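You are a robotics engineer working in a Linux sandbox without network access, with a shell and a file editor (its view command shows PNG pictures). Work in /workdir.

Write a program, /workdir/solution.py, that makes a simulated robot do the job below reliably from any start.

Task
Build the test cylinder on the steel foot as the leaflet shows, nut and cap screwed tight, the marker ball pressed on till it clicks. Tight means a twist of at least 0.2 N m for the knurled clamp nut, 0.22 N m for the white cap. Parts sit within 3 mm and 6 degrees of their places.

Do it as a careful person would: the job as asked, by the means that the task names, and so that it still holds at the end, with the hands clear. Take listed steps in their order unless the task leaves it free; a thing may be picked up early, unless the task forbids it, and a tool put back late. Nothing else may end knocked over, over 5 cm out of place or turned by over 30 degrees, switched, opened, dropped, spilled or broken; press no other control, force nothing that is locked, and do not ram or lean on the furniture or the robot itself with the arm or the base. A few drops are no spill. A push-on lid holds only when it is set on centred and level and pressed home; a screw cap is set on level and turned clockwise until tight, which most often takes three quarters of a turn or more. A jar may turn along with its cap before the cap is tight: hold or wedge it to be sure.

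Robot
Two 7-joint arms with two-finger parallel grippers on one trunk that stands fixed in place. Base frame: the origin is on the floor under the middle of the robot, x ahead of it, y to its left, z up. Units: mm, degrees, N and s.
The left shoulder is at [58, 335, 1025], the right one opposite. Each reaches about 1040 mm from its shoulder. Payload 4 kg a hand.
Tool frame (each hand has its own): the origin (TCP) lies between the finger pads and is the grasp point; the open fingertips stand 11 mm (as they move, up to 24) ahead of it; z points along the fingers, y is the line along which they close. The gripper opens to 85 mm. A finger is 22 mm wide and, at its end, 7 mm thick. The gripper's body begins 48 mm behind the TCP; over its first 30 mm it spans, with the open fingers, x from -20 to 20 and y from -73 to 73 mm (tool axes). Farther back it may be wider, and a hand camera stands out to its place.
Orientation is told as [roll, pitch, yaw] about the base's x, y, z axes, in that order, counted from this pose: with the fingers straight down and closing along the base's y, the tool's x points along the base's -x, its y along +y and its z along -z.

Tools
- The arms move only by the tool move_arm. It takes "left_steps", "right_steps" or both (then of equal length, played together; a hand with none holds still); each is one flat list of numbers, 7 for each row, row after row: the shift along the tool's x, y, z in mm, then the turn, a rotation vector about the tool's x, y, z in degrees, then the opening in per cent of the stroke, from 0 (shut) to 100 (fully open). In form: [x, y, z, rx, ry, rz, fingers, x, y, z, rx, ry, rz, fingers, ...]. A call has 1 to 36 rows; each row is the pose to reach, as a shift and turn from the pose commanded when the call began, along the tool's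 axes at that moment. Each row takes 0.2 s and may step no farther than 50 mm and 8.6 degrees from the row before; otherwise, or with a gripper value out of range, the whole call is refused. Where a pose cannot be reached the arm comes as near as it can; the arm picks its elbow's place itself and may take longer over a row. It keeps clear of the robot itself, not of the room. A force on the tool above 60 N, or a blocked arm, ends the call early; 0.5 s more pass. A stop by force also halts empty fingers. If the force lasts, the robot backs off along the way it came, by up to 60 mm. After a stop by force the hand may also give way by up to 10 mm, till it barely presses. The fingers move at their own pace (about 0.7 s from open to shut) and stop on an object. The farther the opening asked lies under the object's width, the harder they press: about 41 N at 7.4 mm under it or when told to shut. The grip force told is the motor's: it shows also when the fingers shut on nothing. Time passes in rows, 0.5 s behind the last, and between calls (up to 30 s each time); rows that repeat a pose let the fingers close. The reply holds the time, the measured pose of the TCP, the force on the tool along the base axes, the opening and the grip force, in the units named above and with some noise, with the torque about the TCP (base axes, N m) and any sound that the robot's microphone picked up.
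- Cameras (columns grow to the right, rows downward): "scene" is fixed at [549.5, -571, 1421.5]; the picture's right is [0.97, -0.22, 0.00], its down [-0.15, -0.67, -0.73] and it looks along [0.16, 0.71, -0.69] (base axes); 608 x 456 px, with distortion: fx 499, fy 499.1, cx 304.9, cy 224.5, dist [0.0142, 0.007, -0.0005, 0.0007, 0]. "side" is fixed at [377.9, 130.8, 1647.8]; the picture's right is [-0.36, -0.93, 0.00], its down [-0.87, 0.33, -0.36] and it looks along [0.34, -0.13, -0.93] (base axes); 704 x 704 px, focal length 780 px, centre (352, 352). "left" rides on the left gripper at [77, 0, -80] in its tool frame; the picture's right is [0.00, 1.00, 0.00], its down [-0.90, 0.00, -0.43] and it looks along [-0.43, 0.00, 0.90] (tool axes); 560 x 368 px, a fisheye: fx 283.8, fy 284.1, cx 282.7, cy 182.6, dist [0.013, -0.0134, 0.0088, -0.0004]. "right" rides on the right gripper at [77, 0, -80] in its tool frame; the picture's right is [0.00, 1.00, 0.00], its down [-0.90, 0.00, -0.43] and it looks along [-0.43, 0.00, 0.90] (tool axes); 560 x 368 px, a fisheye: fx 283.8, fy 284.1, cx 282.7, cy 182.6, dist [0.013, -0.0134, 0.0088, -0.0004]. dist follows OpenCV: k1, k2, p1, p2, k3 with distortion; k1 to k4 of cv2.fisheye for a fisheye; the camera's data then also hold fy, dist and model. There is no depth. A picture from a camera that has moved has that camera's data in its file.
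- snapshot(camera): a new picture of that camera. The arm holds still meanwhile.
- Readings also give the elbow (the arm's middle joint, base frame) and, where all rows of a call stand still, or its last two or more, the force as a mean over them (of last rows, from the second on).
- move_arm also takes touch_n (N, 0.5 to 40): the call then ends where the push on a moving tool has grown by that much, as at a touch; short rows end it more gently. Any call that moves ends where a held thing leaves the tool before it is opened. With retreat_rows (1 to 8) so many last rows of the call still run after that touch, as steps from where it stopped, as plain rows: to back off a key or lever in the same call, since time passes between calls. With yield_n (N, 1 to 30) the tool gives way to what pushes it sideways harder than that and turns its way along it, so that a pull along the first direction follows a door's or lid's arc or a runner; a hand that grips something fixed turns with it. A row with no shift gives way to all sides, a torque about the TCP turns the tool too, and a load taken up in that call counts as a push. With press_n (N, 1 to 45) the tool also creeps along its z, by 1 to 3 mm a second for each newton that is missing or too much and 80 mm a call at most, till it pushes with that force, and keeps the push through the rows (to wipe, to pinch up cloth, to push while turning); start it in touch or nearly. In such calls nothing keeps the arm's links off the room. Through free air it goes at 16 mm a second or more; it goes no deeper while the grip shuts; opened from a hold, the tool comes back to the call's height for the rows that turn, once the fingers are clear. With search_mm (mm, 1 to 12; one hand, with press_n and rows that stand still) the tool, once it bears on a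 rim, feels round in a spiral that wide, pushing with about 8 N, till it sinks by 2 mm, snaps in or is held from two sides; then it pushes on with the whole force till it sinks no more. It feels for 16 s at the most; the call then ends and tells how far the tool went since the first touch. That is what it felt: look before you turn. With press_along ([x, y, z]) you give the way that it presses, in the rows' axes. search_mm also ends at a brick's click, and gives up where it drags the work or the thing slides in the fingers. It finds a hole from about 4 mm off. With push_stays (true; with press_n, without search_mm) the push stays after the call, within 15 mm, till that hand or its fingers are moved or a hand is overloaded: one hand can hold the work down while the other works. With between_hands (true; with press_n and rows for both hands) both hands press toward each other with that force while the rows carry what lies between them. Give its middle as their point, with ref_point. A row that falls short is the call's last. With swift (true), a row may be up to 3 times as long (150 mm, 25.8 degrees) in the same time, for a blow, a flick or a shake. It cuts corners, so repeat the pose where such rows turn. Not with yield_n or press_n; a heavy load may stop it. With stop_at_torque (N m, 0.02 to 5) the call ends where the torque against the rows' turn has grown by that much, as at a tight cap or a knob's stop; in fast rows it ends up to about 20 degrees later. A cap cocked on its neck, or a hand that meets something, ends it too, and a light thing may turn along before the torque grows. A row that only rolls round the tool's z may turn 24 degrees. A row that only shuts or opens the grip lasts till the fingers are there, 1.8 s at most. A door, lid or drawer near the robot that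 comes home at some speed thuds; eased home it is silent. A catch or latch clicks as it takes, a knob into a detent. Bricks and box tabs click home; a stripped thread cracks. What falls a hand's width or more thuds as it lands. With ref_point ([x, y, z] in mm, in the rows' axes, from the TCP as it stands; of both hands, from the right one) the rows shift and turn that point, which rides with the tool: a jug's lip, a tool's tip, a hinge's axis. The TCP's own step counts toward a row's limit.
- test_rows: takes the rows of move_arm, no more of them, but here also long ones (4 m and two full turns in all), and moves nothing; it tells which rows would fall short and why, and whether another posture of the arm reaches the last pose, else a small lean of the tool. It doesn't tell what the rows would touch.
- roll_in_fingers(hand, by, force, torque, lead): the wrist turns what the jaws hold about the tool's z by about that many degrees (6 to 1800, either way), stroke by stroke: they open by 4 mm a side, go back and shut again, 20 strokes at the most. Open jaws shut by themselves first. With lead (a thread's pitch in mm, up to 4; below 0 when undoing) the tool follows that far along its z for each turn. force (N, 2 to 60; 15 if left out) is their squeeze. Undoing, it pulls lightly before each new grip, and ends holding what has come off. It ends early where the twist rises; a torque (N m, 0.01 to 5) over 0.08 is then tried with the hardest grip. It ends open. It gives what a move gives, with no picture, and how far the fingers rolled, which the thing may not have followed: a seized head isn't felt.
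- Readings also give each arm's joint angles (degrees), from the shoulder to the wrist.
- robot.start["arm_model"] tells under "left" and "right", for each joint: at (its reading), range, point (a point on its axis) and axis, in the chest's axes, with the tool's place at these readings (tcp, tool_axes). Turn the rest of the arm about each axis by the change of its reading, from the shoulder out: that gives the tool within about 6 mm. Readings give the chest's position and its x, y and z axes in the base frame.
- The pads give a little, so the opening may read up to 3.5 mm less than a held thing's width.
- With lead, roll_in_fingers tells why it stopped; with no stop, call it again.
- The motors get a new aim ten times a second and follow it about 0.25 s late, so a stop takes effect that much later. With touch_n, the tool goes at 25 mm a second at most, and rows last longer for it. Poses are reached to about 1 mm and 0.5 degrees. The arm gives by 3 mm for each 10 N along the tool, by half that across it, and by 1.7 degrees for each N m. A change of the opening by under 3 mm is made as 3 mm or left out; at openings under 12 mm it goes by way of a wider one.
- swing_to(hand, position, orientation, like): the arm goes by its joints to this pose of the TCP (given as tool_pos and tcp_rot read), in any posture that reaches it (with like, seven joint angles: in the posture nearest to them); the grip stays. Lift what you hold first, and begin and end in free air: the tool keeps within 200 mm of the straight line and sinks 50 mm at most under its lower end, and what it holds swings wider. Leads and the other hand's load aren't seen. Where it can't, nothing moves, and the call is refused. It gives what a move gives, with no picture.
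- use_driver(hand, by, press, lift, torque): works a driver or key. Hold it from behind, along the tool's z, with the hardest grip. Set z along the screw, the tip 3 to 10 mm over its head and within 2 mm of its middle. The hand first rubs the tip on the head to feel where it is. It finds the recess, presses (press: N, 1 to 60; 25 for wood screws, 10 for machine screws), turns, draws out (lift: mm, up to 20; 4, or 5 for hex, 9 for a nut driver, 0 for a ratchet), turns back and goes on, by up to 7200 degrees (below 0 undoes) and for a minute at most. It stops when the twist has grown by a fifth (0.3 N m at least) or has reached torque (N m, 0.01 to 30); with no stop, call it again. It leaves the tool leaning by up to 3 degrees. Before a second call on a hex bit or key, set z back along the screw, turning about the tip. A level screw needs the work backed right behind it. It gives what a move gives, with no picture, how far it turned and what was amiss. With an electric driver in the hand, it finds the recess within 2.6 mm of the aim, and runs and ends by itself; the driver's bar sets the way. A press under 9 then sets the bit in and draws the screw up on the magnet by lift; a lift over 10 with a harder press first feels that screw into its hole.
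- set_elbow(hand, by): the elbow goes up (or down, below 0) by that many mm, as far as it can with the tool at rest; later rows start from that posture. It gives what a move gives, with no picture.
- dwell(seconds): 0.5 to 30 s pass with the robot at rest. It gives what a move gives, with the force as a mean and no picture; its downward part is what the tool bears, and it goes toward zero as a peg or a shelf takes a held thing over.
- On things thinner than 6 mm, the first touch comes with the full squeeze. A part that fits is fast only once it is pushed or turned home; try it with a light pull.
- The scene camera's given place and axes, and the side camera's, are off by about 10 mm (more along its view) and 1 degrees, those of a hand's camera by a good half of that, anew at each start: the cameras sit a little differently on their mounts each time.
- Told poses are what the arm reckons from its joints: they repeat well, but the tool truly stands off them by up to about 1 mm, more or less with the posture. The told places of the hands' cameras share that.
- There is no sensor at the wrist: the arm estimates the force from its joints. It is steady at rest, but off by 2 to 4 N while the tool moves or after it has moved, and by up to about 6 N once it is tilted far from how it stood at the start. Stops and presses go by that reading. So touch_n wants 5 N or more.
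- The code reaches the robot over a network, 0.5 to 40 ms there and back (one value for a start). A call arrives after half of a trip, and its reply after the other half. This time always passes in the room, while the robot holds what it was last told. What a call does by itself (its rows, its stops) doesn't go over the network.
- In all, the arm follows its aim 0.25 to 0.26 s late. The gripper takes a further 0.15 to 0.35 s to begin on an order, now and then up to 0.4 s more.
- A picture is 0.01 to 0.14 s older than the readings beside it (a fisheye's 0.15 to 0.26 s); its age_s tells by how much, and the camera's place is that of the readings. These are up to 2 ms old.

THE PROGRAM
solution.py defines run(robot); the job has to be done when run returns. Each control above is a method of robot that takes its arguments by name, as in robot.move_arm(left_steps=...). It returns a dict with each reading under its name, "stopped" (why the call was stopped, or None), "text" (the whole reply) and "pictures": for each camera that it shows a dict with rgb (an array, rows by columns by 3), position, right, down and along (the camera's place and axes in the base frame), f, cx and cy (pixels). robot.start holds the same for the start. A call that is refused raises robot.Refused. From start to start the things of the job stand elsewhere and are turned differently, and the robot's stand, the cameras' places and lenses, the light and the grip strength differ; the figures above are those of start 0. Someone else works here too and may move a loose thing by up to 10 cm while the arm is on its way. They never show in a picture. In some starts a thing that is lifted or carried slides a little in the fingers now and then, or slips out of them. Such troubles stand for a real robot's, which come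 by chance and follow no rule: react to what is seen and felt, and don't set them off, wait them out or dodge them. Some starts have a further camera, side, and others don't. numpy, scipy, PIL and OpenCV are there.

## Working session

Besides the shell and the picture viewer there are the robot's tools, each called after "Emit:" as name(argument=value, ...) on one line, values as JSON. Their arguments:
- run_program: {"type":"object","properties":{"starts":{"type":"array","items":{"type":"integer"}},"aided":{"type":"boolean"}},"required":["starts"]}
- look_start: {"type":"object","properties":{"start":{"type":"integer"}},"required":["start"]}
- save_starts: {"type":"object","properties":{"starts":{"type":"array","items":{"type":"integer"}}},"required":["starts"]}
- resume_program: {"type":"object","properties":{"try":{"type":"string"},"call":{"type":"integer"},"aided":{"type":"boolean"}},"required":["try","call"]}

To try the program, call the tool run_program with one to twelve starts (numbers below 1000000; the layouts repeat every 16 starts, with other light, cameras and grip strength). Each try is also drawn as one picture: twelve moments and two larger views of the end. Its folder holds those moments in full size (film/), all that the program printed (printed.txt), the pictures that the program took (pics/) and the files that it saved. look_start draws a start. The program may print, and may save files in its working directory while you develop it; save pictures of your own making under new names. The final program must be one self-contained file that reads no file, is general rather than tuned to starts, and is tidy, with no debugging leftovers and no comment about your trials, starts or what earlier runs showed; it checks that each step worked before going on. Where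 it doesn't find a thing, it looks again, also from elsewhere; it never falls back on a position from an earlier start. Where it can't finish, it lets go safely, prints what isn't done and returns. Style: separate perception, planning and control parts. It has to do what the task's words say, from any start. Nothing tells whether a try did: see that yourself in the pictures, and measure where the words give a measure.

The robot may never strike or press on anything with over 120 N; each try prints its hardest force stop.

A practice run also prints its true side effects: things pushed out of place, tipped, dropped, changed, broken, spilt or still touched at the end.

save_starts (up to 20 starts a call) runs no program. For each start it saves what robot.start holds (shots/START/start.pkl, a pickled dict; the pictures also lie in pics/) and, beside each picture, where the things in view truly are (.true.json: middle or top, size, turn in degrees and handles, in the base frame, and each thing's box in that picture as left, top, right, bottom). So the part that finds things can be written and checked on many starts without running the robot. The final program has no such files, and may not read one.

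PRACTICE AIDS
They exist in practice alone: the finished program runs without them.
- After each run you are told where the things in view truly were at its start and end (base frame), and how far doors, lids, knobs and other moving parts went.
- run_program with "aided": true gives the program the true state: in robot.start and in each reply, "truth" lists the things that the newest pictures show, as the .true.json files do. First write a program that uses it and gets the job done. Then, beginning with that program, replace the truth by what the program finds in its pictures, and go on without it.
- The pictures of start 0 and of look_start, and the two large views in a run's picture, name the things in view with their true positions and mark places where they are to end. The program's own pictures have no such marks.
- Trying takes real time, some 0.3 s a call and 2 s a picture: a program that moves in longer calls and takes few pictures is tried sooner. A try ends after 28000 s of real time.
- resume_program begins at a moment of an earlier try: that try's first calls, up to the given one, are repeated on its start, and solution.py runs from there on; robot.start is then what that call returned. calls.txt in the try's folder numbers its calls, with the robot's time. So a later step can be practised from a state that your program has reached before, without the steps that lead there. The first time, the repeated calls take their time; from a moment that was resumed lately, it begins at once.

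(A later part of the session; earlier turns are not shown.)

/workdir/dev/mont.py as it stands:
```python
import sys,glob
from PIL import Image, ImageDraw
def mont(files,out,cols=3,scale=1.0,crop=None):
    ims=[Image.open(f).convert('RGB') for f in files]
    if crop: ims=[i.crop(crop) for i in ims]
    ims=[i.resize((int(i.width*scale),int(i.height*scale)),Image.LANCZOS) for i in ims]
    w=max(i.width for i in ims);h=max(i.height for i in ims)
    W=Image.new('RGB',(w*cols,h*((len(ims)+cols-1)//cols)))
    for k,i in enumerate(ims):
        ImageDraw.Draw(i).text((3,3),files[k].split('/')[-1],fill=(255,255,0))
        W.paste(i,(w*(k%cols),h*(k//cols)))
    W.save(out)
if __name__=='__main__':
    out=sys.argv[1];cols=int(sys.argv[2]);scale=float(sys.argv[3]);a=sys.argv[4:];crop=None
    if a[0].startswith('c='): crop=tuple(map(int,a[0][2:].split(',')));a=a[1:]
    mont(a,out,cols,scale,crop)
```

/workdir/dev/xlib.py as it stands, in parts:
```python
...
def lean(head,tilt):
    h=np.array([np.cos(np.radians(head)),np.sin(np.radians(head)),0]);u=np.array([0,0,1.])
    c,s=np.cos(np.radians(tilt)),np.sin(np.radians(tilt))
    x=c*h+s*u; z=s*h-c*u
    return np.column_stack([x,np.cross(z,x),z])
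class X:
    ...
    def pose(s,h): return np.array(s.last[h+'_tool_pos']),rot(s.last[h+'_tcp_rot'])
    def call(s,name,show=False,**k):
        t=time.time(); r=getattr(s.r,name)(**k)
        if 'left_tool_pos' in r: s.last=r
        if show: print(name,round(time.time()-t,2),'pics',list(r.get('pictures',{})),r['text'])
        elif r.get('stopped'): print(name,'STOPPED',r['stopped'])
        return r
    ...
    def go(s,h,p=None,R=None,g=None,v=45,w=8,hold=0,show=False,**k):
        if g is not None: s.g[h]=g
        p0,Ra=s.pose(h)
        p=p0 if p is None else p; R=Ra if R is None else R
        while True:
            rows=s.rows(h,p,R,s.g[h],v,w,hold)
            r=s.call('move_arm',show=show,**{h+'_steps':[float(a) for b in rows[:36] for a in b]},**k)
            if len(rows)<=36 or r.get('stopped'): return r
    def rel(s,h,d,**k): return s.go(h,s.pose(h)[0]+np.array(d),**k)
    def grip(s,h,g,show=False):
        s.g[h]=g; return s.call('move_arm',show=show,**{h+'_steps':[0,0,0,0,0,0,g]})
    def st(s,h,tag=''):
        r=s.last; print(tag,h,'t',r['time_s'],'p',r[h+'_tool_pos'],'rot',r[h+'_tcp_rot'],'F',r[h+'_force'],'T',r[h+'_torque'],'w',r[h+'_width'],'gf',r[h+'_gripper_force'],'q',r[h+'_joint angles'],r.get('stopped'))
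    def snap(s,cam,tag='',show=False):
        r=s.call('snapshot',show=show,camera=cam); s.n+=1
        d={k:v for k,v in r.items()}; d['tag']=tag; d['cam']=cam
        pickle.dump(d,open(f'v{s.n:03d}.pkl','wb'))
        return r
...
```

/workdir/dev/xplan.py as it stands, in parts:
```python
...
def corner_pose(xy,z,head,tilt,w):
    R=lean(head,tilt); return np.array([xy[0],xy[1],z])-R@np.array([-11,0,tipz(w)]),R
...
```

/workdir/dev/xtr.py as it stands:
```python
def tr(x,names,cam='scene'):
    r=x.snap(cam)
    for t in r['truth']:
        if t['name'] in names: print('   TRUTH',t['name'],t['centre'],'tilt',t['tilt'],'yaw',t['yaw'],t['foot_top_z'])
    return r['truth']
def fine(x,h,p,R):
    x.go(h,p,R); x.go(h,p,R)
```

Emit:
resume_program(try="003_start0", call=136, aided=true)

```text
start 0: the program ran to its end; ended at 310 s after 71 calls; force stops 0; side effects: tc foot is still touched; picture: runs/005_start0/film.png
truly, at the start (base frame, mm): steel foot middle [648.0, 148.0, 817.0], turned 130.0 degrees; brass weight middle [729.0, 7.0, 747.0], turned -65.0 degrees; white spacer middle [660.0, 62.0, 750.0], turned 167.0 degrees; red damper middle [757.0, 97.0, 747.0], turned -140.0 degrees; blue logger middle [631.0, -37.0, 750.0], turned -18.0 degrees; black spacer middle [595.0, 46.0, 747.0], turned -153.0 degrees; brass weight middle [743.0, -109.0, 747.0], turned -175.0 degrees; wooden sleeve middle [885.0, 80.0, 808.0], turned -164.0 degrees; knurled clamp nut middle [670.0, -102.0, 747.0], turned -149.0 degrees; white cap middle [681.0, 273.0, 755.0], turned 77.0 degrees; marker ball middle [655.0, -231.0, 752.0], turned -47.0 degrees
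truly, at the end (base frame, mm): steel foot middle [649.0, 150.0, 817.0], turned 132.0 degrees; brass weight middle [650.0, 150.0, 773.0], turned -68.0 degrees; white spacer middle [650.0, 150.0, 791.0], turned 142.0 degrees; red damper middle [649.0, 150.0, 808.0], turned 169.0 degrees; blue logger middle [650.0, 150.0, 825.0], turned -7.0 degrees; black spacer middle [649.0, 150.0, 842.0], turned -147.0 degrees; brass weight middle [650.0, 150.0, 857.0], turned -171.0 degrees; wooden sleeve middle [885.0, 80.0, 808.0], turned -164.0 degrees; knurled clamp nut middle [649.0, 150.0, 872.0], turned -176.0 degrees; white cap middle [681.0, 273.0, 755.0], turned 77.0 degrees; marker ball middle [655.0, -231.0, 752.0], turned -47.0 degrees; leaflet middle [1035.0, 39.0, 873.0], turned -91.0 degrees
H knurled clamp nut [649.0, 150.0, 872.0] tilt 0 yaw -158.0 [865.0, 880.0]
[0.0, 0.1, -15.0] [-0.51, -0.04, 0.39] [-0.02, 0.22, -0.38] [-0.1, 61.8, -141.9] []
[0.1, 0.1, -19.7] [-0.06, -0.09, 0.39] [-0.04, 0.25, -0.32] [-0.3, 61.8, -142.1] []
[0.0, 0.0, -24.6] [-0.2, -0.1, 0.52] [0.02, 0.21, -0.34] [-0.2, 61.8, -142.0] []
[-0.1, 0.2, -29.9] [0.0, -0.01, 0.58] [-0.03, 0.26, -0.4] [-0.2, 61.8, -142.1] []
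[-0.1, 0.1, -35.0] [-0.25, 0.08, 0.53] [0.07, 0.11, -0.48] [-0.2, 61.8, -142.1] []
[-0.1, 0.2, -39.9] [-0.08, -0.16, 0.64] [0.08, 0.19, -0.44] [-0.3, 61.8, -142.2] []
[-0.2, 0.1, -45.1] [-0.11, -0.06, 0.54] [-0.11, 0.31, -0.4] [-0.2, 61.8, -141.9] []
[0.0, 0.3, -50.0] [-0.02, -0.16, 0.42] [-0.08, 0.33, -0.36] [-0.4, 61.8, -142.1] []
   TRUTH steel foot [649.0, 150.0, 817.0] tilt 0 yaw 131.0 [740.0, 893.0]
   TRUTH knurled clamp nut [649.0, 150.0, 872.0] tilt 0 yaw -176.0 [865.0, 880.0]
time_s: 308.7
left_tool_pos: [648.6, 150.0, 893.1]
left_tcp_rot: [0.0, 0.3, -50.0]
left_force: [-1.5, -1.0, -0.2]
left_mean force: [-1.51, -1.14, -0.34]
left_torque: [-0.02, -0.16, 0.42]
left_width: 25.6
left_gripper_force: 40.4
left_joint angles: [38.1, 55.9, 52.8, 60.3, -41.7, 81.2, -123.7]
left_elbow: [341.2, 118.9, 1256.0]
right_tool_pos: [639.4, 141.1, 762.7]
right_tcp_rot: [-0.4, 61.8, -142.1]
right_force: [2.9, 2.0, 1.1]
right_mean force: [2.86, 1.98, 1.11]
right_torque: [-0.08, 0.33, -0.36]
right_width: 52.0
right_gripper_force: 40.5
right_joint angles: [62.1, 69.8, 35.5, 99.1, -169.7, 46.4, 139.1]
right_elbow: [251.2, 16.9, 1166.9]
left joints allow a turn about the tool's z of: [340.0, -50.0]
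chest position: [0.1, 0.1, 1024.8]
chest axes: [[1.0, 0.0, 0.0], [0.0, 1.0, 0.0], [0.0, 0.0, 1.0]] ['stopped', 'text', 'time_s', 'left_tool_pos', 'left_tcp_rot', 'left_force', 'left_mean force', 'left_torque', 'left_width', 'left_gripper_force', 'left_joint angles', 'left_elbow', 'right_tool_pos', 'right_tcp_rot', 'right_force', 'right_mean force', 'right_torque', 'right_width', 'right_gripper_force', 'right_joint angles', 'right_elbow', "left joints allow a turn about the tool's z of", 'chest position', 'chest axes', 'truth', 'pictures']
open left t 309.7 p [648.7, 150.0, 893.1] rot [0.0, 0.3, -50.5] F [-0.8, -0.4, -0.5] T [-0.1, -0.07, 0.25] w 34.4 gf 0.0 q [38.1, 55.9, 52.7, 60.3, -41.6, 81.1, -123.2] None
 right t 309.7 p [639.5, 141.1, 762.7] rot [-0.4, 61.8, -141.8] F [3.0, 1.6, 1.5] T [-0.02, 0.3, -0.23] w 52.0 gf 40.8 q [61.9, 69.8, 35.4, 99.1, -169.3, 46.6, 139.0] None
```

```bash
cd /workdir; cut -c1-230 runs/005_start0/printed.txt | grep -vE "^(left_|right_|chest)"
```

```text
 right t 176.9 p [638.8, 140.3, 781.3] rot [0.2, 62.0, -140.7] F [2.3, 0.9, 1.3] T [-0.13, 0.3, -0.09] w 68.4 gf 0.1 q [62.1, 67.5, 36.2, 100.3, -167.2, 46.4, 138.5] None
 right t 178.3 p [638.5, 141.7, 762.5] rot [0.3, 62.0, -141.1] F [2.6, 0.1, 1.0] T [-0.11, 0.2, 0.04] w 68.0 gf 0.1 q [62.0, 69.9, 35.3, 99.2, -169.7, 46.8, 139.7] None
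hold right t 180.0 p [639.0, 141.2, 762.7] rot [0.3, 61.8, -141.1] F [2.3, 0.9, 1.5] T [-0.29, 0.17, -0.09] w 52.0 gf 40.9 q [62.0, 69.8, 35.3, 99.2, -169.5, 46.6, 139.6] None
   TRUTH steel foot [649.0, 150.0, 817.0] tilt 0 yaw 131.0 [740.0, 893.0]
 left t 183.4 p [649.2, 148.4, 1019.4] rot [0.0, 0.0, -32.9] F [-0.6, 0.4, -0.5] T [-0.15, 0.03, 0.18] w 38.4 gf 0.2 q [35.6, 52.3, 60.9, 43.6, -44.6, 100.1, -145.0] None
 left t 185.9 p [649.2, 150.6, 901.3] rot [0.0, 0.0, -32.6] F [0.2, 1.2, 0.4] T [-0.22, 0.02, 0.25] w 38.4 gf 0.1 q [39.5, 56.9, 58.2, 60.0, -45.8, 83.7, -139.1] None
shut left t 187.0 p [649.0, 150.2, 901.6] rot [-0.1, -0.1, -32.7] F [0.1, -0.6, 0.4] T [-0.33, 0.17, 0.32] w 25.6 gf 18.5 q [39.5, 56.9, 58.1, 60.0, -45.8, 83.7, -139.1] None
turned left t 192.2 p [649.3, 150.5, 900.6] rot [-0.1, 0.1, 17.1] F [-1.0, 0.1, -0.1] T [-0.56, 0.03, 0.2] w 25.6 gf 18.2 q [-4.5, 60.7, -60.3, 57.2, 49.5, 84.4, 120.1] None
56.685455322265625
back left t 198.0 p [649.3, 150.4, 900.9] rot [0.1, 0.0, -72.5] F [-1.0, -1.2, -0.5] T [0.01, -0.07, 0.14] w 34.0 gf 0.0 q [40.3, 57.9, 61.0, 60.1, -48.1, 84.7, -98.1] None
shut left t 199.1 p [648.9, 150.3, 900.7] rot [0.0, -0.1, -72.6] F [-1.4, -2.2, -0.5] T [-0.05, -0.01, 0.34] w 25.6 gf 19.7 q [40.2, 57.8, 60.8, 60.2, -48.0, 84.7, -98.1] None
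turned left t 204.3 p [648.9, 150.6, 899.6] rot [-0.1, 0.1, -22.6] F [-1.1, -0.4, -1.1] T [-0.24, -0.07, 0.24] w 25.6 gf 19.1 q [-6.6, 66.3, -74.5, 57.0, 61.9, 90.8, 155.2] None
106.0977668762207
back left t 211.1 p [648.8, 150.7, 899.3] rot [0.1, 0.0, -77.5] F [0.3, -0.1, 0.5] T [-0.16, 0.04, 0.26] w 34.0 gf 0.0 q [40.6, 58.3, 62.0, 60.5, -49.0, 84.9, -92.7] None
shut left t 212.2 p [649.0, 150.4, 899.3] rot [-0.1, 0.1, -77.5] F [-1.4, 0.6, 0.4] T [0.05, 0.36, 0.07] w 26.0 gf 19.5 q [40.4, 58.4, 61.9, 60.0, -48.9, 85.2, -92.9] None
move_arm STOPPED stopped in row 2 (left hand): the torque grew by the amount asked; the commanded pose is now the measured one
turned left t 213.2 p [649.1, 150.6, 899.2] rot [-0.3, 0.2, -94.5] F [-1.6, 0.4, 0.4] T [-0.24, 0.02, 0.07] w 26.0 gf 19.0 q [37.2, 55.0, 50.7, 59.6, -39.7, 81.2, -80.3] stopped in row 2 (left hand): the torque grew by the amount 
143.03949642181396
   TRUTH steel foot [649.0, 150.0, 817.0] tilt 0 yaw 131.0 [740.0, 893.0]
   TRUTH knurled clamp nut [650.0, 150.0, 878.0] tilt 0 yaw -49.0 [870.0, 885.0]
back left t 216.2 p [649.3, 150.5, 899.3] rot [0.1, 0.2, -24.4] F [-1.1, 1.1, -1.6] T [-0.21, -0.07, 0.23] w 34.0 gf 0.0 q [40.7, 58.9, 63.0, 59.8, -49.7, 85.8, -145.7] None
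shut left t 217.3 p [649.2, 150.1, 899.5] rot [0.0, 0.2, -24.5] F [-1.6, -0.5, -1.4] T [-0.3, -0.15, 0.34] w 26.0 gf 18.9 q [40.7, 58.8, 63.0, 59.9, -49.7, 85.8, -145.6] None
turned left t 222.6 p [649.2, 150.3, 898.0] rot [0.3, -0.1, 25.6] F [-1.6, -0.4, 0.3] T [-0.29, -0.09, 0.32] w 26.0 gf 19.1 q [-4.7, 61.7, -62.6, 57.3, 51.9, 85.3, 110.6] None
179.2993037700653
back left t 228.1 p [649.5, 150.5, 897.8] rot [-0.2, 0.2, -73.9] F [-0.5, 0.7, 0.2] T [-0.27, 0.07, 0.34] w 34.8 gf 0.1 q [40.8, 59.2, 63.6, 59.9, -50.3, 86.0, -96.0] None
shut left t 229.2 p [649.0, 150.3, 897.8] rot [-0.2, 0.2, -73.9] F [-1.3, 0.8, 0.1] T [-0.35, -0.05, 0.26] w 25.6 gf 19.2 q [40.8, 59.1, 63.5, 60.0, -50.1, 85.9, -96.0] None
turned left t 234.3 p [649.3, 150.8, 897.1] rot [-0.1, 0.4, -23.8] F [-1.4, -0.8, 0.8] T [-0.22, 0.16, 0.22] w 25.6 gf 19.3 q [-6.6, 67.6, -76.7, 56.6, 63.9, 92.1, 156.1] None
222.45486545562744
back left t 240.6 p [649.6, 150.5, 896.7] rot [-0.1, 0.1, -78.0] F [-0.4, 1.0, -0.5] T [-0.26, -0.06, 0.14] w 34.8 gf 0.1 q [40.7, 58.9, 62.8, 60.1, -49.8, 85.3, -91.9] None
shut left t 241.9 p [648.9, 150.5, 896.6] rot [-0.2, 0.1, -78.1] F [-1.3, 0.8, -0.5] T [-0.19, 0.03, 0.36] w 26.0 gf 19.8 q [40.7, 58.9, 62.7, 60.2, -49.6, 85.3, -91.9] None
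turned left t 247.1 p [649.0, 150.4, 895.3] rot [0.2, 0.2, -28.0] F [-1.3, 1.5, 0.4] T [-0.48, 0.11, 0.17] w 26.0 gf 19.5 q [-6.7, 67.9, -77.3, 57.2, 64.9, 92.2, 159.6] None
271.9473445415497
back left t 253.4 p [648.9, 150.3, 896.1] rot [-0.1, 0.1, -78.2] F [1.2, 0.5, -0.8] T [-0.21, 0.23, 0.36] w 34.0 gf 0.1 q [40.8, 59.0, 63.0, 60.4, -49.9, 85.3, -91.7] None
shut left t 254.7 p [649.0, 150.3, 896.1] rot [-0.3, 0.2, -78.3] F [-1.4, 0.9, -0.3] T [-0.1, 0.11, 0.32] w 26.0 gf 19.4 q [40.6, 59.1, 62.8, 59.9, -49.7, 85.6, -91.8] None
turned left t 262.5 p [649.1, 150.9, 894.9] rot [0.0, 0.4, -28.5] F [-2.8, 0.5, -0.2] T [-0.07, -0.14, 0.33] w 26.0 gf 19.7 q [2.7, 53.8, -35.5, 57.6, 28.8, 76.6, 175.6] None
326.61458134651184
back left t 269.6 p [648.9, 149.4, 895.2] rot [0.1, 0.1, -62.5] F [0.7, 1.1, -0.6] T [-0.35, 0.23, 0.37] w 34.0 gf 0.0 q [40.1, 57.8, 59.4, 60.5, -47.0, 83.5, -108.7] None
shut left t 270.8 p [648.5, 150.6, 894.6] rot [0.1, 0.2, -62.5] F [0.1, 0.3, -0.2] T [-0.14, 0.29, 0.41] w 25.6 gf 19.3 q [40.0, 57.7, 59.3, 60.7, -46.8, 83.4, -108.5] None
turned left t 278.3 p [649.2, 150.4, 893.7] rot [0.1, 0.4, -12.6] F [-1.0, 0.9, -0.9] T [-0.37, -0.07, 0.33] w 26.0 gf 20.4 q [14.0, 49.6, -6.6, 58.3, 5.3, 72.8, 172.6] None
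405.99163579940796
back left t 286.0 p [649.3, 150.3, 895.1] rot [0.1, 0.2, -50.3] F [-1.3, 0.9, -2.0] T [-0.17, -0.15, 0.22] w 34.0 gf 0.0 q [41.0, 59.3, 63.4, 60.4, -50.2, 85.3, -119.5] None
time_s: 278.3
left joints allow a turn about the tool's z of: [10.0, -340.0]
open left t 287.5 p [649.3, 150.6, 893.5] rot [0.1, 0.2, -50.3] F [-1.3, 0.8, -1.9] T [-0.25, -0.07, 0.23] w 34.0 gf 0.0 q [41.0, 59.3, 63.4, 60.5, -50.3, 85.2, -119.4] None
back left t 289.4 p [649.5, 150.3, 893.2] rot [0.4, 0.2, 5.7] F [-1.1, 0.5, -1.6] T [-0.18, -0.37, 0.3] w 34.0 gf 0.0 q [40.8, 59.3, 62.8, 60.0, -49.7, 85.3, -175.8] None
hard left t 290.6 p [649.6, 150.1, 893.4] rot [0.4, 0.2, 5.7] F [-1.1, 0.2, -1.3] T [-0.36, -0.28, 0.2] w 26.0 gf 40.9 q [40.7, 59.3, 62.8, 60.1, -49.8, 85.3, -175.8] None
[0.3, 0.2, 3.9] [-0.34, -0.09, 0.38] [0.11, 0.27, -0.29] [-0.3, 61.8, -142.0] []
[0.4, 0.3, 1.8] [-0.07, -0.05, 0.34] [-0.08, 0.29, -0.25] [-0.3, 61.8, -142.0] []
[0.4, 0.2, 0.0] [-0.15, -0.06, 0.39] [-0.06, 0.38, -0.26] [-0.3, 61.8, -142.0] []
[0.3, 0.2, -2.1] [-0.2, -0.13, 0.32] [0.05, 0.3, -0.28] [-0.3, 61.8, -142.0] []
[0.3, 0.1, -4.2] [-0.19, -0.09, 0.43] [-0.01, 0.19, -0.25] [-0.2, 61.8, -141.9] []
[0.3, 0.1, -6.0] [-0.28, -0.15, 0.19] [-0.07, 0.34, -0.32] [-0.3, 61.8, -142.0] []
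[0.2, 0.1, -8.1] [-0.3, -0.15, 0.45] [-0.09, 0.24, -0.32] [-0.3, 61.8, -142.0] []
[0.2, 0.1, -9.9] [-0.33, 0.03, 0.41] [-0.03, 0.24, -0.35] [-0.3, 61.8, -142.0] []
   TRUTH steel foot [649.0, 150.0, 817.0] tilt 0 yaw 131.0 [740.0, 893.0]
   TRUTH knurled clamp nut [649.0, 150.0, 872.0] tilt 0 yaw -158.0 [865.0, 880.0]
[0.0, 0.1, -15.0] [-0.51, -0.04, 0.39] [-0.02, 0.22, -0.38] [-0.1, 61.8, -141.9] []
[0.1, 0.1, -19.7] [-0.06, -0.09, 0.39] [-0.04, 0.25, -0.32] [-0.3, 61.8, -142.1] []
[0.0, 0.0, -24.6] [-0.2, -0.1, 0.52] [0.02, 0.21, -0.34] [-0.2, 61.8, -142.0] []
[-0.1, 0.2, -29.9] [0.0, -0.01, 0.58] [-0.03, 0.26, -0.4] [-0.2, 61.8, -142.1] []
[-0.1, 0.1, -35.0] [-0.25, 0.08, 0.53] [0.07, 0.11, -0.48] [-0.2, 61.8, -142.1] []
[-0.1, 0.2, -39.9] [-0.08, -0.16, 0.64] [0.08, 0.19, -0.44] [-0.3, 61.8, -142.2] []
[-0.2, 0.1, -45.1] [-0.11, -0.06, 0.54] [-0.11, 0.31, -0.4] [-0.2, 61.8, -141.9] []
[0.0, 0.3, -50.0] [-0.02, -0.16, 0.42] [-0.08, 0.33, -0.36] [-0.4, 61.8, -142.1] []
   TRUTH steel foot [649.0, 150.0, 817.0] tilt 0 yaw 131.0 [740.0, 893.0]
   TRUTH knurled clamp nut [649.0, 150.0, 872.0] tilt 0 yaw -176.0 [865.0, 880.0]
time_s: 308.7
left joints allow a turn about the tool's z of: [340.0, -50.0]
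open left t 309.7 p [648.7, 150.0, 893.1] rot [0.0, 0.3, -50.5] F [-0.8, -0.4, -0.5] T [-0.1, -0.07, 0.25] w 34.4 gf 0.0 q [38.1, 55.9, 52.7, 60.3, -41.6, 81.1, -123.2] None
 right t 309.7 p [639.5, 141.1, 762.7] rot [-0.4, 61.8, -141.8] F [3.0, 1.6, 1.5] T [-0.02, 0.3, -0.23] w 52.0 gf 40.8 q [61.9, 69.8, 35.4, 99.1, -169.3, 46.6, 139.0] None
```

```bash
cd /workdir/dev; tail -2 ../runs/005_start0/calls.txt; cat >> xtr.py <<'E'
def roll(x,h,ang,step,g,lead=0,hold=0,**k):
    n=int(np.ceil(abs(ang)/step)); x.g[h]=g
    rows=[[0,0,lead*ang*f/360,0,0,ang*f,g] for f in list(np.arange(1,n+1)/n)+[1]*hold]
    return x.call('move_arm',**{h+'_steps':[float(a) for b in rows for a in b]},**k)
def extra(r): return [l for l in r['text'].split('\n') if not l.startswith(('left_','right_','chest','time_s'))]
def tz(x): return (x.last['left_torque'][2],x.last['right_torque'][2],x.last['left_tcp_rot'][2],x.last['left_joint angles'][6])
E
cat > e5.py <<'E'
def run(robot):
    x=X(robot); h='left'; x.g['right']=0; t0=time.time()
    x.grip(h,40); roll(x,h,60,24,40); print('free',tz(x)); x.grip(h,0); print('shut',tz(x))
    for i in range(3):
        r=roll(x,h,24,8,0); print('turn',tz(x),extra(r)); tr(x,['steel foot','knurled clamp nut'])
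    x.grip(h,40); print('open',tz(x))
    r=x.call('roll_in_fingers',hand=h,by=120,lead=1.25,torque=0.3,force=40); print(extra(r),r['stopped'],tz(x),r['time_s']); tr(x,['steel foot','knurled clamp nut'])
    x.g[h]=60; x.rel(h,[0,0,120]); 
    x.grip('right',85); p,R=x.pose('right'); x.go('right',p-R[:,2]*90); x.st('right')
    x.go('right',[560,50,790],lean(45,80)); x.st('right'); x.snap('right','side')
    x.go('right',[520,0,950],lean(45,80)); x.st('right')
    T=tr(x,['steel foot','wooden sleeve','white cap']); F=[t for t in T if t['name']=='steel foot'][0]['centre']
    # sleeve
    x.go(h,[700,200,1000],lean(-18,45),g=85); x.st(h)
    p,R=corner_pose([885,80],848,-18,45,52)
    x.go(h,p+[0,0,50],R); x.snap(h,'pre'); x.go(h,p,R,v=8,touch_n=8); x.grip(h,0); x.st(h,'shut'); x.snap(h)
    p,R=x.pose(h); off=R.T@(np.array([885,80,740])-p)
    x.go(h,p+[0,0,170],R); x.st(h,'up'); R=lean(-18,45); q=np.array([F[0],F[1],900])-R@off
    x.go(h,q+[0,0,10],R); x.go(h,q,R,v=5); x.st(h,'over'); x.snap(h); x.snap('right')
    x.go(h,q+[0,0,-125],R,v=5,touch_n=7); x.st(h,'low'); x.snap(h)
    x.rel(h,[0,0,-25],v=3,touch_n=7); x.st(h,'placed'); print('   bottom',x.pose(h)[0]+x.pose(h)[1]@off); x.snap(h)
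    x.grip(h,85); p,R=x.pose(h); x.go(h,p+[0,0,60]); x.snap(h); tr(x,['steel foot','wooden sleeve'])
    # cap
    p,R=corner_pose([681,273],748,-10,45,52)
    x.go(h,[p[0],p[1],960],R); x.go(h,p+[0,0,35],R); x.snap(h); x.go(h,p,R,v=8,touch_n=8); x.grip(h,0); x.st(h,'shut'); x.snap(h)
    p,R=x.pose(h); off=R.T@(np.array([681,273,740])-p)
    x.go(h,[p[0],p[1],1000],R); x.go(h,[640,150,1020],R); x.st(h,'shown'); print(x.pose(h)[0]+x.pose(h)[1]@off)
    x.go('right',[625,60,955],lean(75,105)); x.st('right'); x.snap('right','capside')
    x.go('right',[625,40,915],lean(75,120)); x.st('right'); x.snap('right','capunder')
    x.go('right',[560,0,880],lean(55,90)); x.st('right')
    R=lean(-18,45); q=np.array([F[0],F[1],905])-R@off
    x.go(h,q+[0,0,10],R); x.go(h,q,R,v=5); x.snap(h); x.snap('right')
    x.rel(h,[0,0,-30],v=3,touch_n=7); x.st(h,'placed'); print('   bottom',x.pose(h)[0]+x.pose(h)[1]@off); x.snap(h); x.snap('right')
    x.grip(h,85); p,R=x.pose(h); x.go(h,p+[0,0,60]); x.snap(h); x.snap('right'); tr(x,['steel foot','wooden sleeve','white cap'])
    print(time.time()-t0)
E
cat xlib.py xplan.py xtr.py e5.py > ../solution.py
```

```text
206 308.8 s snapshot
207 309.7 s move_arm
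```

Emit:
resume_program(try="005_start0", call=207, aided=true)

```text
start 0: the program ran to its end; ended at 382 s after 63 calls; force stops 0; side effects: none; picture: runs/006_start0/film.png
truly, at the start (base frame, mm): steel foot middle [648.0, 148.0, 817.0], turned 130.0 degrees; brass weight middle [729.0, 7.0, 747.0], turned -65.0 degrees; white spacer middle [660.0, 62.0, 750.0], turned 167.0 degrees; red damper middle [757.0, 97.0, 747.0], turned -140.0 degrees; blue logger middle [631.0, -37.0, 750.0], turned -18.0 degrees; black spacer middle [595.0, 46.0, 747.0], turned -153.0 degrees; brass weight middle [743.0, -109.0, 747.0], turned -175.0 degrees; wooden sleeve middle [885.0, 80.0, 808.0], turned -164.0 degrees; knurled clamp nut middle [670.0, -102.0, 747.0], turned -149.0 degrees; white cap middle [681.0, 273.0, 755.0], turned 77.0 degrees; marker ball middle [655.0, -231.0, 752.0], turned -47.0 degrees
truly, at the end (base frame, mm): steel foot middle [649.0, 150.0, 817.0], turned 132.0 degrees; brass weight middle [649.0, 150.0, 857.0], turned -172.0 degrees; wooden sleeve middle [649.0, 150.0, 826.0], turned -164.0 degrees; knurled clamp nut middle [649.0, 150.0, 872.0], turned -179.0 degrees; white cap middle [649.0, 150.0, 905.0], turned 69.0 degrees; marker ball middle [655.0, -231.0, 752.0], turned -47.0 degrees; leaflet middle [1035.0, 39.0, 873.0], turned -91.0 degrees
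se now lies on the row's line, as far along as the tool got
placed left t 358.0 p [641.7, 151.9, 888.6] rot [0.0, 45.0, 162.2] F [0.2, 2.4, 2.3] T [-0.32, -0.04, 0.07] w 52.0 gf 40.2 q [15.6, 33.0, -1.2, 116.2, 1.6, -14.2, -0.2] stopped in row 9 (left hand): the force on the tool changed by as much as was asked; the commanded pose now lies on the row's line, as far along as the tool got
   bottom [648.8 149.3 758.2]
   TRUTH steel foot [649.0, 150.0, 817.0] tilt 0 yaw 132.0 [740.0, 893.0]
   TRUTH wooden sleeve [649.0, 149.0, 826.0] tilt 0 yaw -164.0 [758.0, 894.0]
shut left t 366.4 p [674.9, 273.4, 770.9] rot [0.0, 45.0, 169.9] F [-0.6, 2.6, 0.9] T [-0.51, -0.18, 0.07] w 52.0 gf 40.9 q [-1.3, 50.4, -5.3, 115.6, 5.4, -30.5, 3.9] None
shown left t 370.1 p [639.5, 151.1, 1020.1] rot [-0.1, 45.0, 170.0] F [0.3, 3.5, 1.1] T [-0.56, 0.09, -0.24] w 52.0 gf 40.9 q [34.6, 19.0, 17.6, 107.5, 9.9, 10.0, -19.3] None
[645.61 150.76 989.2 ]
 right t 371.7 p [625.0, 59.7, 954.7] rot [-179.9, 75.0, 75.3] F [4.4, 1.2, 2.2] T [-0.14, -0.08, 0.07] w 72.4 gf 0.0 q [28.1, 72.6, 26.6, 91.6, -138.6, 112.5, 148.7] None
move_arm STOPPED stopped in row 2 (right hand): the arm was blocked (forearm on something outside); the commanded pose is now the measured one
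 right t 372.9 p [625.1, 45.8, 924.2] rot [179.5, 63.1, 74.3] F [5.6, 0.8, 2.1] T [-0.03, -0.27, 0.17] w 72.4 gf 0.1 q [20.6, 82.2, 13.2, 82.3, -136.1, 116.9, 157.5] stopped in row 2 (right hand): the arm was blocked (forearm on something outside); the commanded pose is now the measured one
 right t 374.4 p [559.8, 0.1, 879.8] rot [125.8, 89.9, 0.6] F [3.0, 0.6, 1.5] T [0.0, 0.08, 0.02] w 72.4 gf 0.0 q [27.6, 68.7, 18.0, 123.9, -145.6, 109.1, 172.8] None
move_arm STOPPED stopped in row 9 (left hand): the force on the tool changed by as much as was asked; the commanded pose now lies on the row's line, as far along as the tool got
placed left t 379.5 p [643.1, 152.0, 920.9] rot [-0.2, 44.8, 161.5] F [0.0, 3.2, 3.2] T [-0.51, -0.19, 0.16] w 52.0 gf 40.6 q [16.4, 29.0, 0.4, 114.4, 11.2, -8.4, -9.5] stopped in row 9 (left hand): the force on the tool changed by as much as was asked; the commanded pose now lies on the row's line, as far along as the tool got
   bottom [649.   150.83 889.98]
   TRUTH steel foot [649.0, 150.0, 817.0] tilt 0 yaw 132.0 [740.0, 893.0]
   TRUTH wooden sleeve [649.0, 150.0, 826.0] tilt 0 yaw -164.0 [758.0, 894.0]
   TRUTH white cap [649.0, 150.0, 905.0] tilt 0 yaw 69.0 [890.0, 920.0]
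187.70215582847595
```

```bash
cd /workdir; cut -c1-260 runs/006_start0/printed.txt | grep -vE "^(left_|right_|chest)"; ls runs/006_start0/pics | grep png | tr '\n' ' '
```

```text
free (0.12, -0.22, -110.6, -81.4)
shut (0.14, 0.06, -110.4, -81.5)
turn (0.47, -0.27, -133.8, -60.6) ["left joints allow a turn about the tool's z of: [260.0, -130.0]"]
   TRUTH steel foot [649.0, 150.0, 817.0] tilt 0 yaw 131.0 [740.0, 893.0]
   TRUTH knurled clamp nut [649.0, 150.0, 872.0] tilt 0 yaw -178.0 [865.0, 880.0]
turn (0.56, -0.3, -157.8, -38.9) ["left joints allow a turn about the tool's z of: [240.0, -160.0]"]
   TRUTH steel foot [649.0, 150.0, 817.0] tilt 0 yaw 131.0 [740.0, 893.0]
   TRUTH knurled clamp nut [649.0, 150.0, 872.0] tilt 0 yaw -179.0 [865.0, 880.0]
turn (0.43, -0.26, 178.1, -17.4) ["left joints allow a turn about the tool's z of: [220.0, -180.0]"]
   TRUTH steel foot [649.0, 150.0, 817.0] tilt 0 yaw 131.0 [740.0, 893.0]
   TRUTH knurled clamp nut [649.0, 150.0, 872.0] tilt 0 yaw -179.0 [865.0, 880.0]
open (0.13, -0.02, 177.6, -17.0)
roll_in_fingers STOPPED the twist at the wrist rose to the torque asked for
['fingers rolled: 1.0', 'strokes: 2', 'stopped: the twist at the wrist rose to the torque asked for'] the twist at the wrist rose to the torque asked for (0.13, -0.08, 166.7, -7.1) 330.6
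   TRUTH steel foot [649.0, 150.0, 817.0] tilt 0 yaw 132.0 [740.0, 893.0]
   TRUTH knurled clamp nut [649.0, 150.0, 872.0] tilt 0 yaw -179.0 [865.0, 880.0]
 right t 334.2 p [576.9, 92.1, 805.5] rot [-0.4, 61.7, -141.9] F [2.3, 0.8, 0.9] T [-0.18, 0.3, -0.18] w 72.4 gf 0.1 q [65.4, 62.0, 37.2, 116.7, -168.8, 55.8, 141.6] None
 right t 335.7 p [561.0, 49.6, 789.8] rot [0.7, 79.8, -134.1] F [2.3, 0.3, 1.7] T [-0.08, 0.24, -0.19] w 72.4 gf 0.1 q [51.1, 76.7, 26.4, 121.3, -175.0, 97.6, 155.6] None
 right t 337.1 p [518.5, -0.7, 948.8] rot [0.0, 80.0, -134.9] F [2.3, 1.4, 1.4] T [-0.13, 0.17, -0.15] w 72.4 gf 0.1 q [52.5, 52.5, 38.2, 141.3, -159.3, 96.4, 154.7] None
   TRUTH steel foot [649.0, 150.0, 817.0] tilt 0 yaw 132.0 [740.0, 893.0]
   TRUTH wooden sleeve [885.0, 80.0, 808.0] tilt 0 yaw -164.0 [740.0, 876.0]
   TRUTH white cap [681.0, 273.0, 755.0] tilt 0 yaw 77.0 [740.0, 770.0]
 left t 339.2 p [699.6, 200.5, 1000.6] rot [-0.3, 45.1, 161.7] F [-0.6, 2.0, 1.4] T [-0.35, -0.23, 0.03] w 72.4 gf 0.0 q [-3.4, 26.8, -16.3, 100.1, 2.6, 9.4, 7.6] None
shut left t 345.3 p [877.9, 82.6, 870.4] rot [0.0, 45.0, 162.2] F [-0.9, 2.1, 2.3] T [-0.31, 0.03, 0.13] w 52.0 gf 40.8 q [15.2, 59.1, -2.8, 59.8, 3.1, 16.2, -0.5] None
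up left t 346.9 p [877.6, 83.5, 1038.8] rot [0.0, 44.9, 162.2] F [0.5, 2.1, 1.1] T [-0.27, 0.1, 0.16] w 52.0 gf 40.1 q [15.0, 50.3, -3.6, 46.3, 2.6, 38.6, 0.3] None
over left t 349.9 p [642.8, 152.3, 1029.8] rot [0.0, 45.4, 161.7] F [0.0, 2.2, 1.4] T [-0.35, 0.2, 0.12] w 52.0 gf 40.5 q [11.3, 18.2, -6.0, 106.3, 2.3, 10.2, -0.1] None
low left t 355.5 p [641.9, 152.1, 905.9] rot [0.0, 45.0, 162.2] F [-0.2, 2.7, 0.8] T [-0.35, -0.03, 0.26] w 52.0 gf 40.1 q [15.3, 30.8, -1.5, 115.5, 1.8, -11.3, -0.4] None
move_arm STOPPED stopped in row 9 (left hand): the force on the tool changed by as much as was asked; the commanded pose now lies on the row's line, as far along as the tool got
placed left t 358.0 p [641.7, 151.9, 888.6] rot [0.0, 45.0, 162.2] F [0.2, 2.4, 2.3] T [-0.32, -0.04, 0.07] w 52.0 gf 40.2 q [15.6, 33.0, -1.2, 116.2, 1.6, -14.2, -0.2] stopped in row 9 (left hand): the force on the tool changed by as much as was asked; the co
   bottom [648.8 149.3 758.2]
   TRUTH steel foot [649.0, 150.0, 817.0] tilt 0 yaw 132.0 [740.0, 893.0]
   TRUTH wooden sleeve [649.0, 149.0, 826.0] tilt 0 yaw -164.0 [758.0, 894.0]
shut left t 366.4 p [674.9, 273.4, 770.9] rot [0.0, 45.0, 169.9] F [-0.6, 2.6, 0.9] T [-0.51, -0.18, 0.07] w 52.0 gf 40.9 q [-1.3, 50.4, -5.3, 115.6, 5.4, -30.5, 3.9] None
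shown left t 370.1 p [639.5, 151.1, 1020.1] rot [-0.1, 45.0, 170.0] F [0.3, 3.5, 1.1] T [-0.56, 0.09, -0.24] w 52.0 gf 40.9 q [34.6, 19.0, 17.6, 107.5, 9.9, 10.0, -19.3] None
[645.61 150.76 989.2 ]
 right t 371.7 p [625.0, 59.7, 954.7] rot [-179.9, 75.0, 75.3] F [4.4, 1.2, 2.2] T [-0.14, -0.08, 0.07] w 72.4 gf 0.0 q [28.1, 72.6, 26.6, 91.6, -138.6, 112.5, 148.7] None
move_arm STOPPED stopped in row 2 (right hand): the arm was blocked (forearm on something outside); the commanded pose is now the measured one
 right t 372.9 p [625.1, 45.8, 924.2] rot [179.5, 63.1, 74.3] F [5.6, 0.8, 2.1] T [-0.03, -0.27, 0.17] w 72.4 gf 0.1 q [20.6, 82.2, 13.2, 82.3, -136.1, 116.9, 157.5] stopped in row 2 (right hand): the arm was blocked (forearm on something outside); the command
 right t 374.4 p [559.8, 0.1, 879.8] rot [125.8, 89.9, 0.6] F [3.0, 0.6, 1.5] T [0.0, 0.08, 0.02] w 72.4 gf 0.0 q [27.6, 68.7, 18.0, 123.9, -145.6, 109.1, 172.8] None
move_arm STOPPED stopped in row 9 (left hand): the force on the tool changed by as much as was asked; the commanded pose now lies on the row's line, as far along as the tool got
placed left t 379.5 p [643.1, 152.0, 920.9] rot [-0.2, 44.8, 161.5] F [0.0, 3.2, 3.2] T [-0.51, -0.19, 0.16] w 52.0 gf 40.6 q [16.4, 29.0, 0.4, 114.4, 11.2, -8.4, -9.5] stopped in row 9 (left hand): the force on the tool changed by as much as was asked; the co
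   bottom [649.   150.83 889.98]
   TRUTH steel foot [649.0, 150.0, 817.0] tilt 0 yaw 132.0 [740.0, 893.0]
   TRUTH wooden sleeve [649.0, 150.0, 826.0] tilt 0 yaw -164.0 [758.0, 894.0]
   TRUTH white cap [649.0, 150.0, 905.0] tilt 0 yaw 69.0 [890.0, 920.0]
187.70215582847595
251_scene.png 253_scene.png 255_scene.png 258_scene.png 263_right.png 265_scene.png 268_left.png 271_left.png 275_left.png 276_right.png 279_left.png 281_left.png 284_left.png 285_scene.png 288_left.png 291_left.png 295_right.png 297_right.png 301_left.png 302_right.png 305_left.png 306_right.png 309_left.png 310_right.png 311_scene.png 
```

```bash
cd /workdir/runs/006_start0/pics; python3 /workdir/dev/mont.py /tmp/a.png 3 1.1 263_right.png 268_left.png 271_left.png 275_left.png 276_right.png 281_left.png 288_left.png 291_left.png 295_right.png 297_right.png 302_right.png 306_right.png 301_left.png 309_left.png 310_right.png
```

```text
(no output)
```

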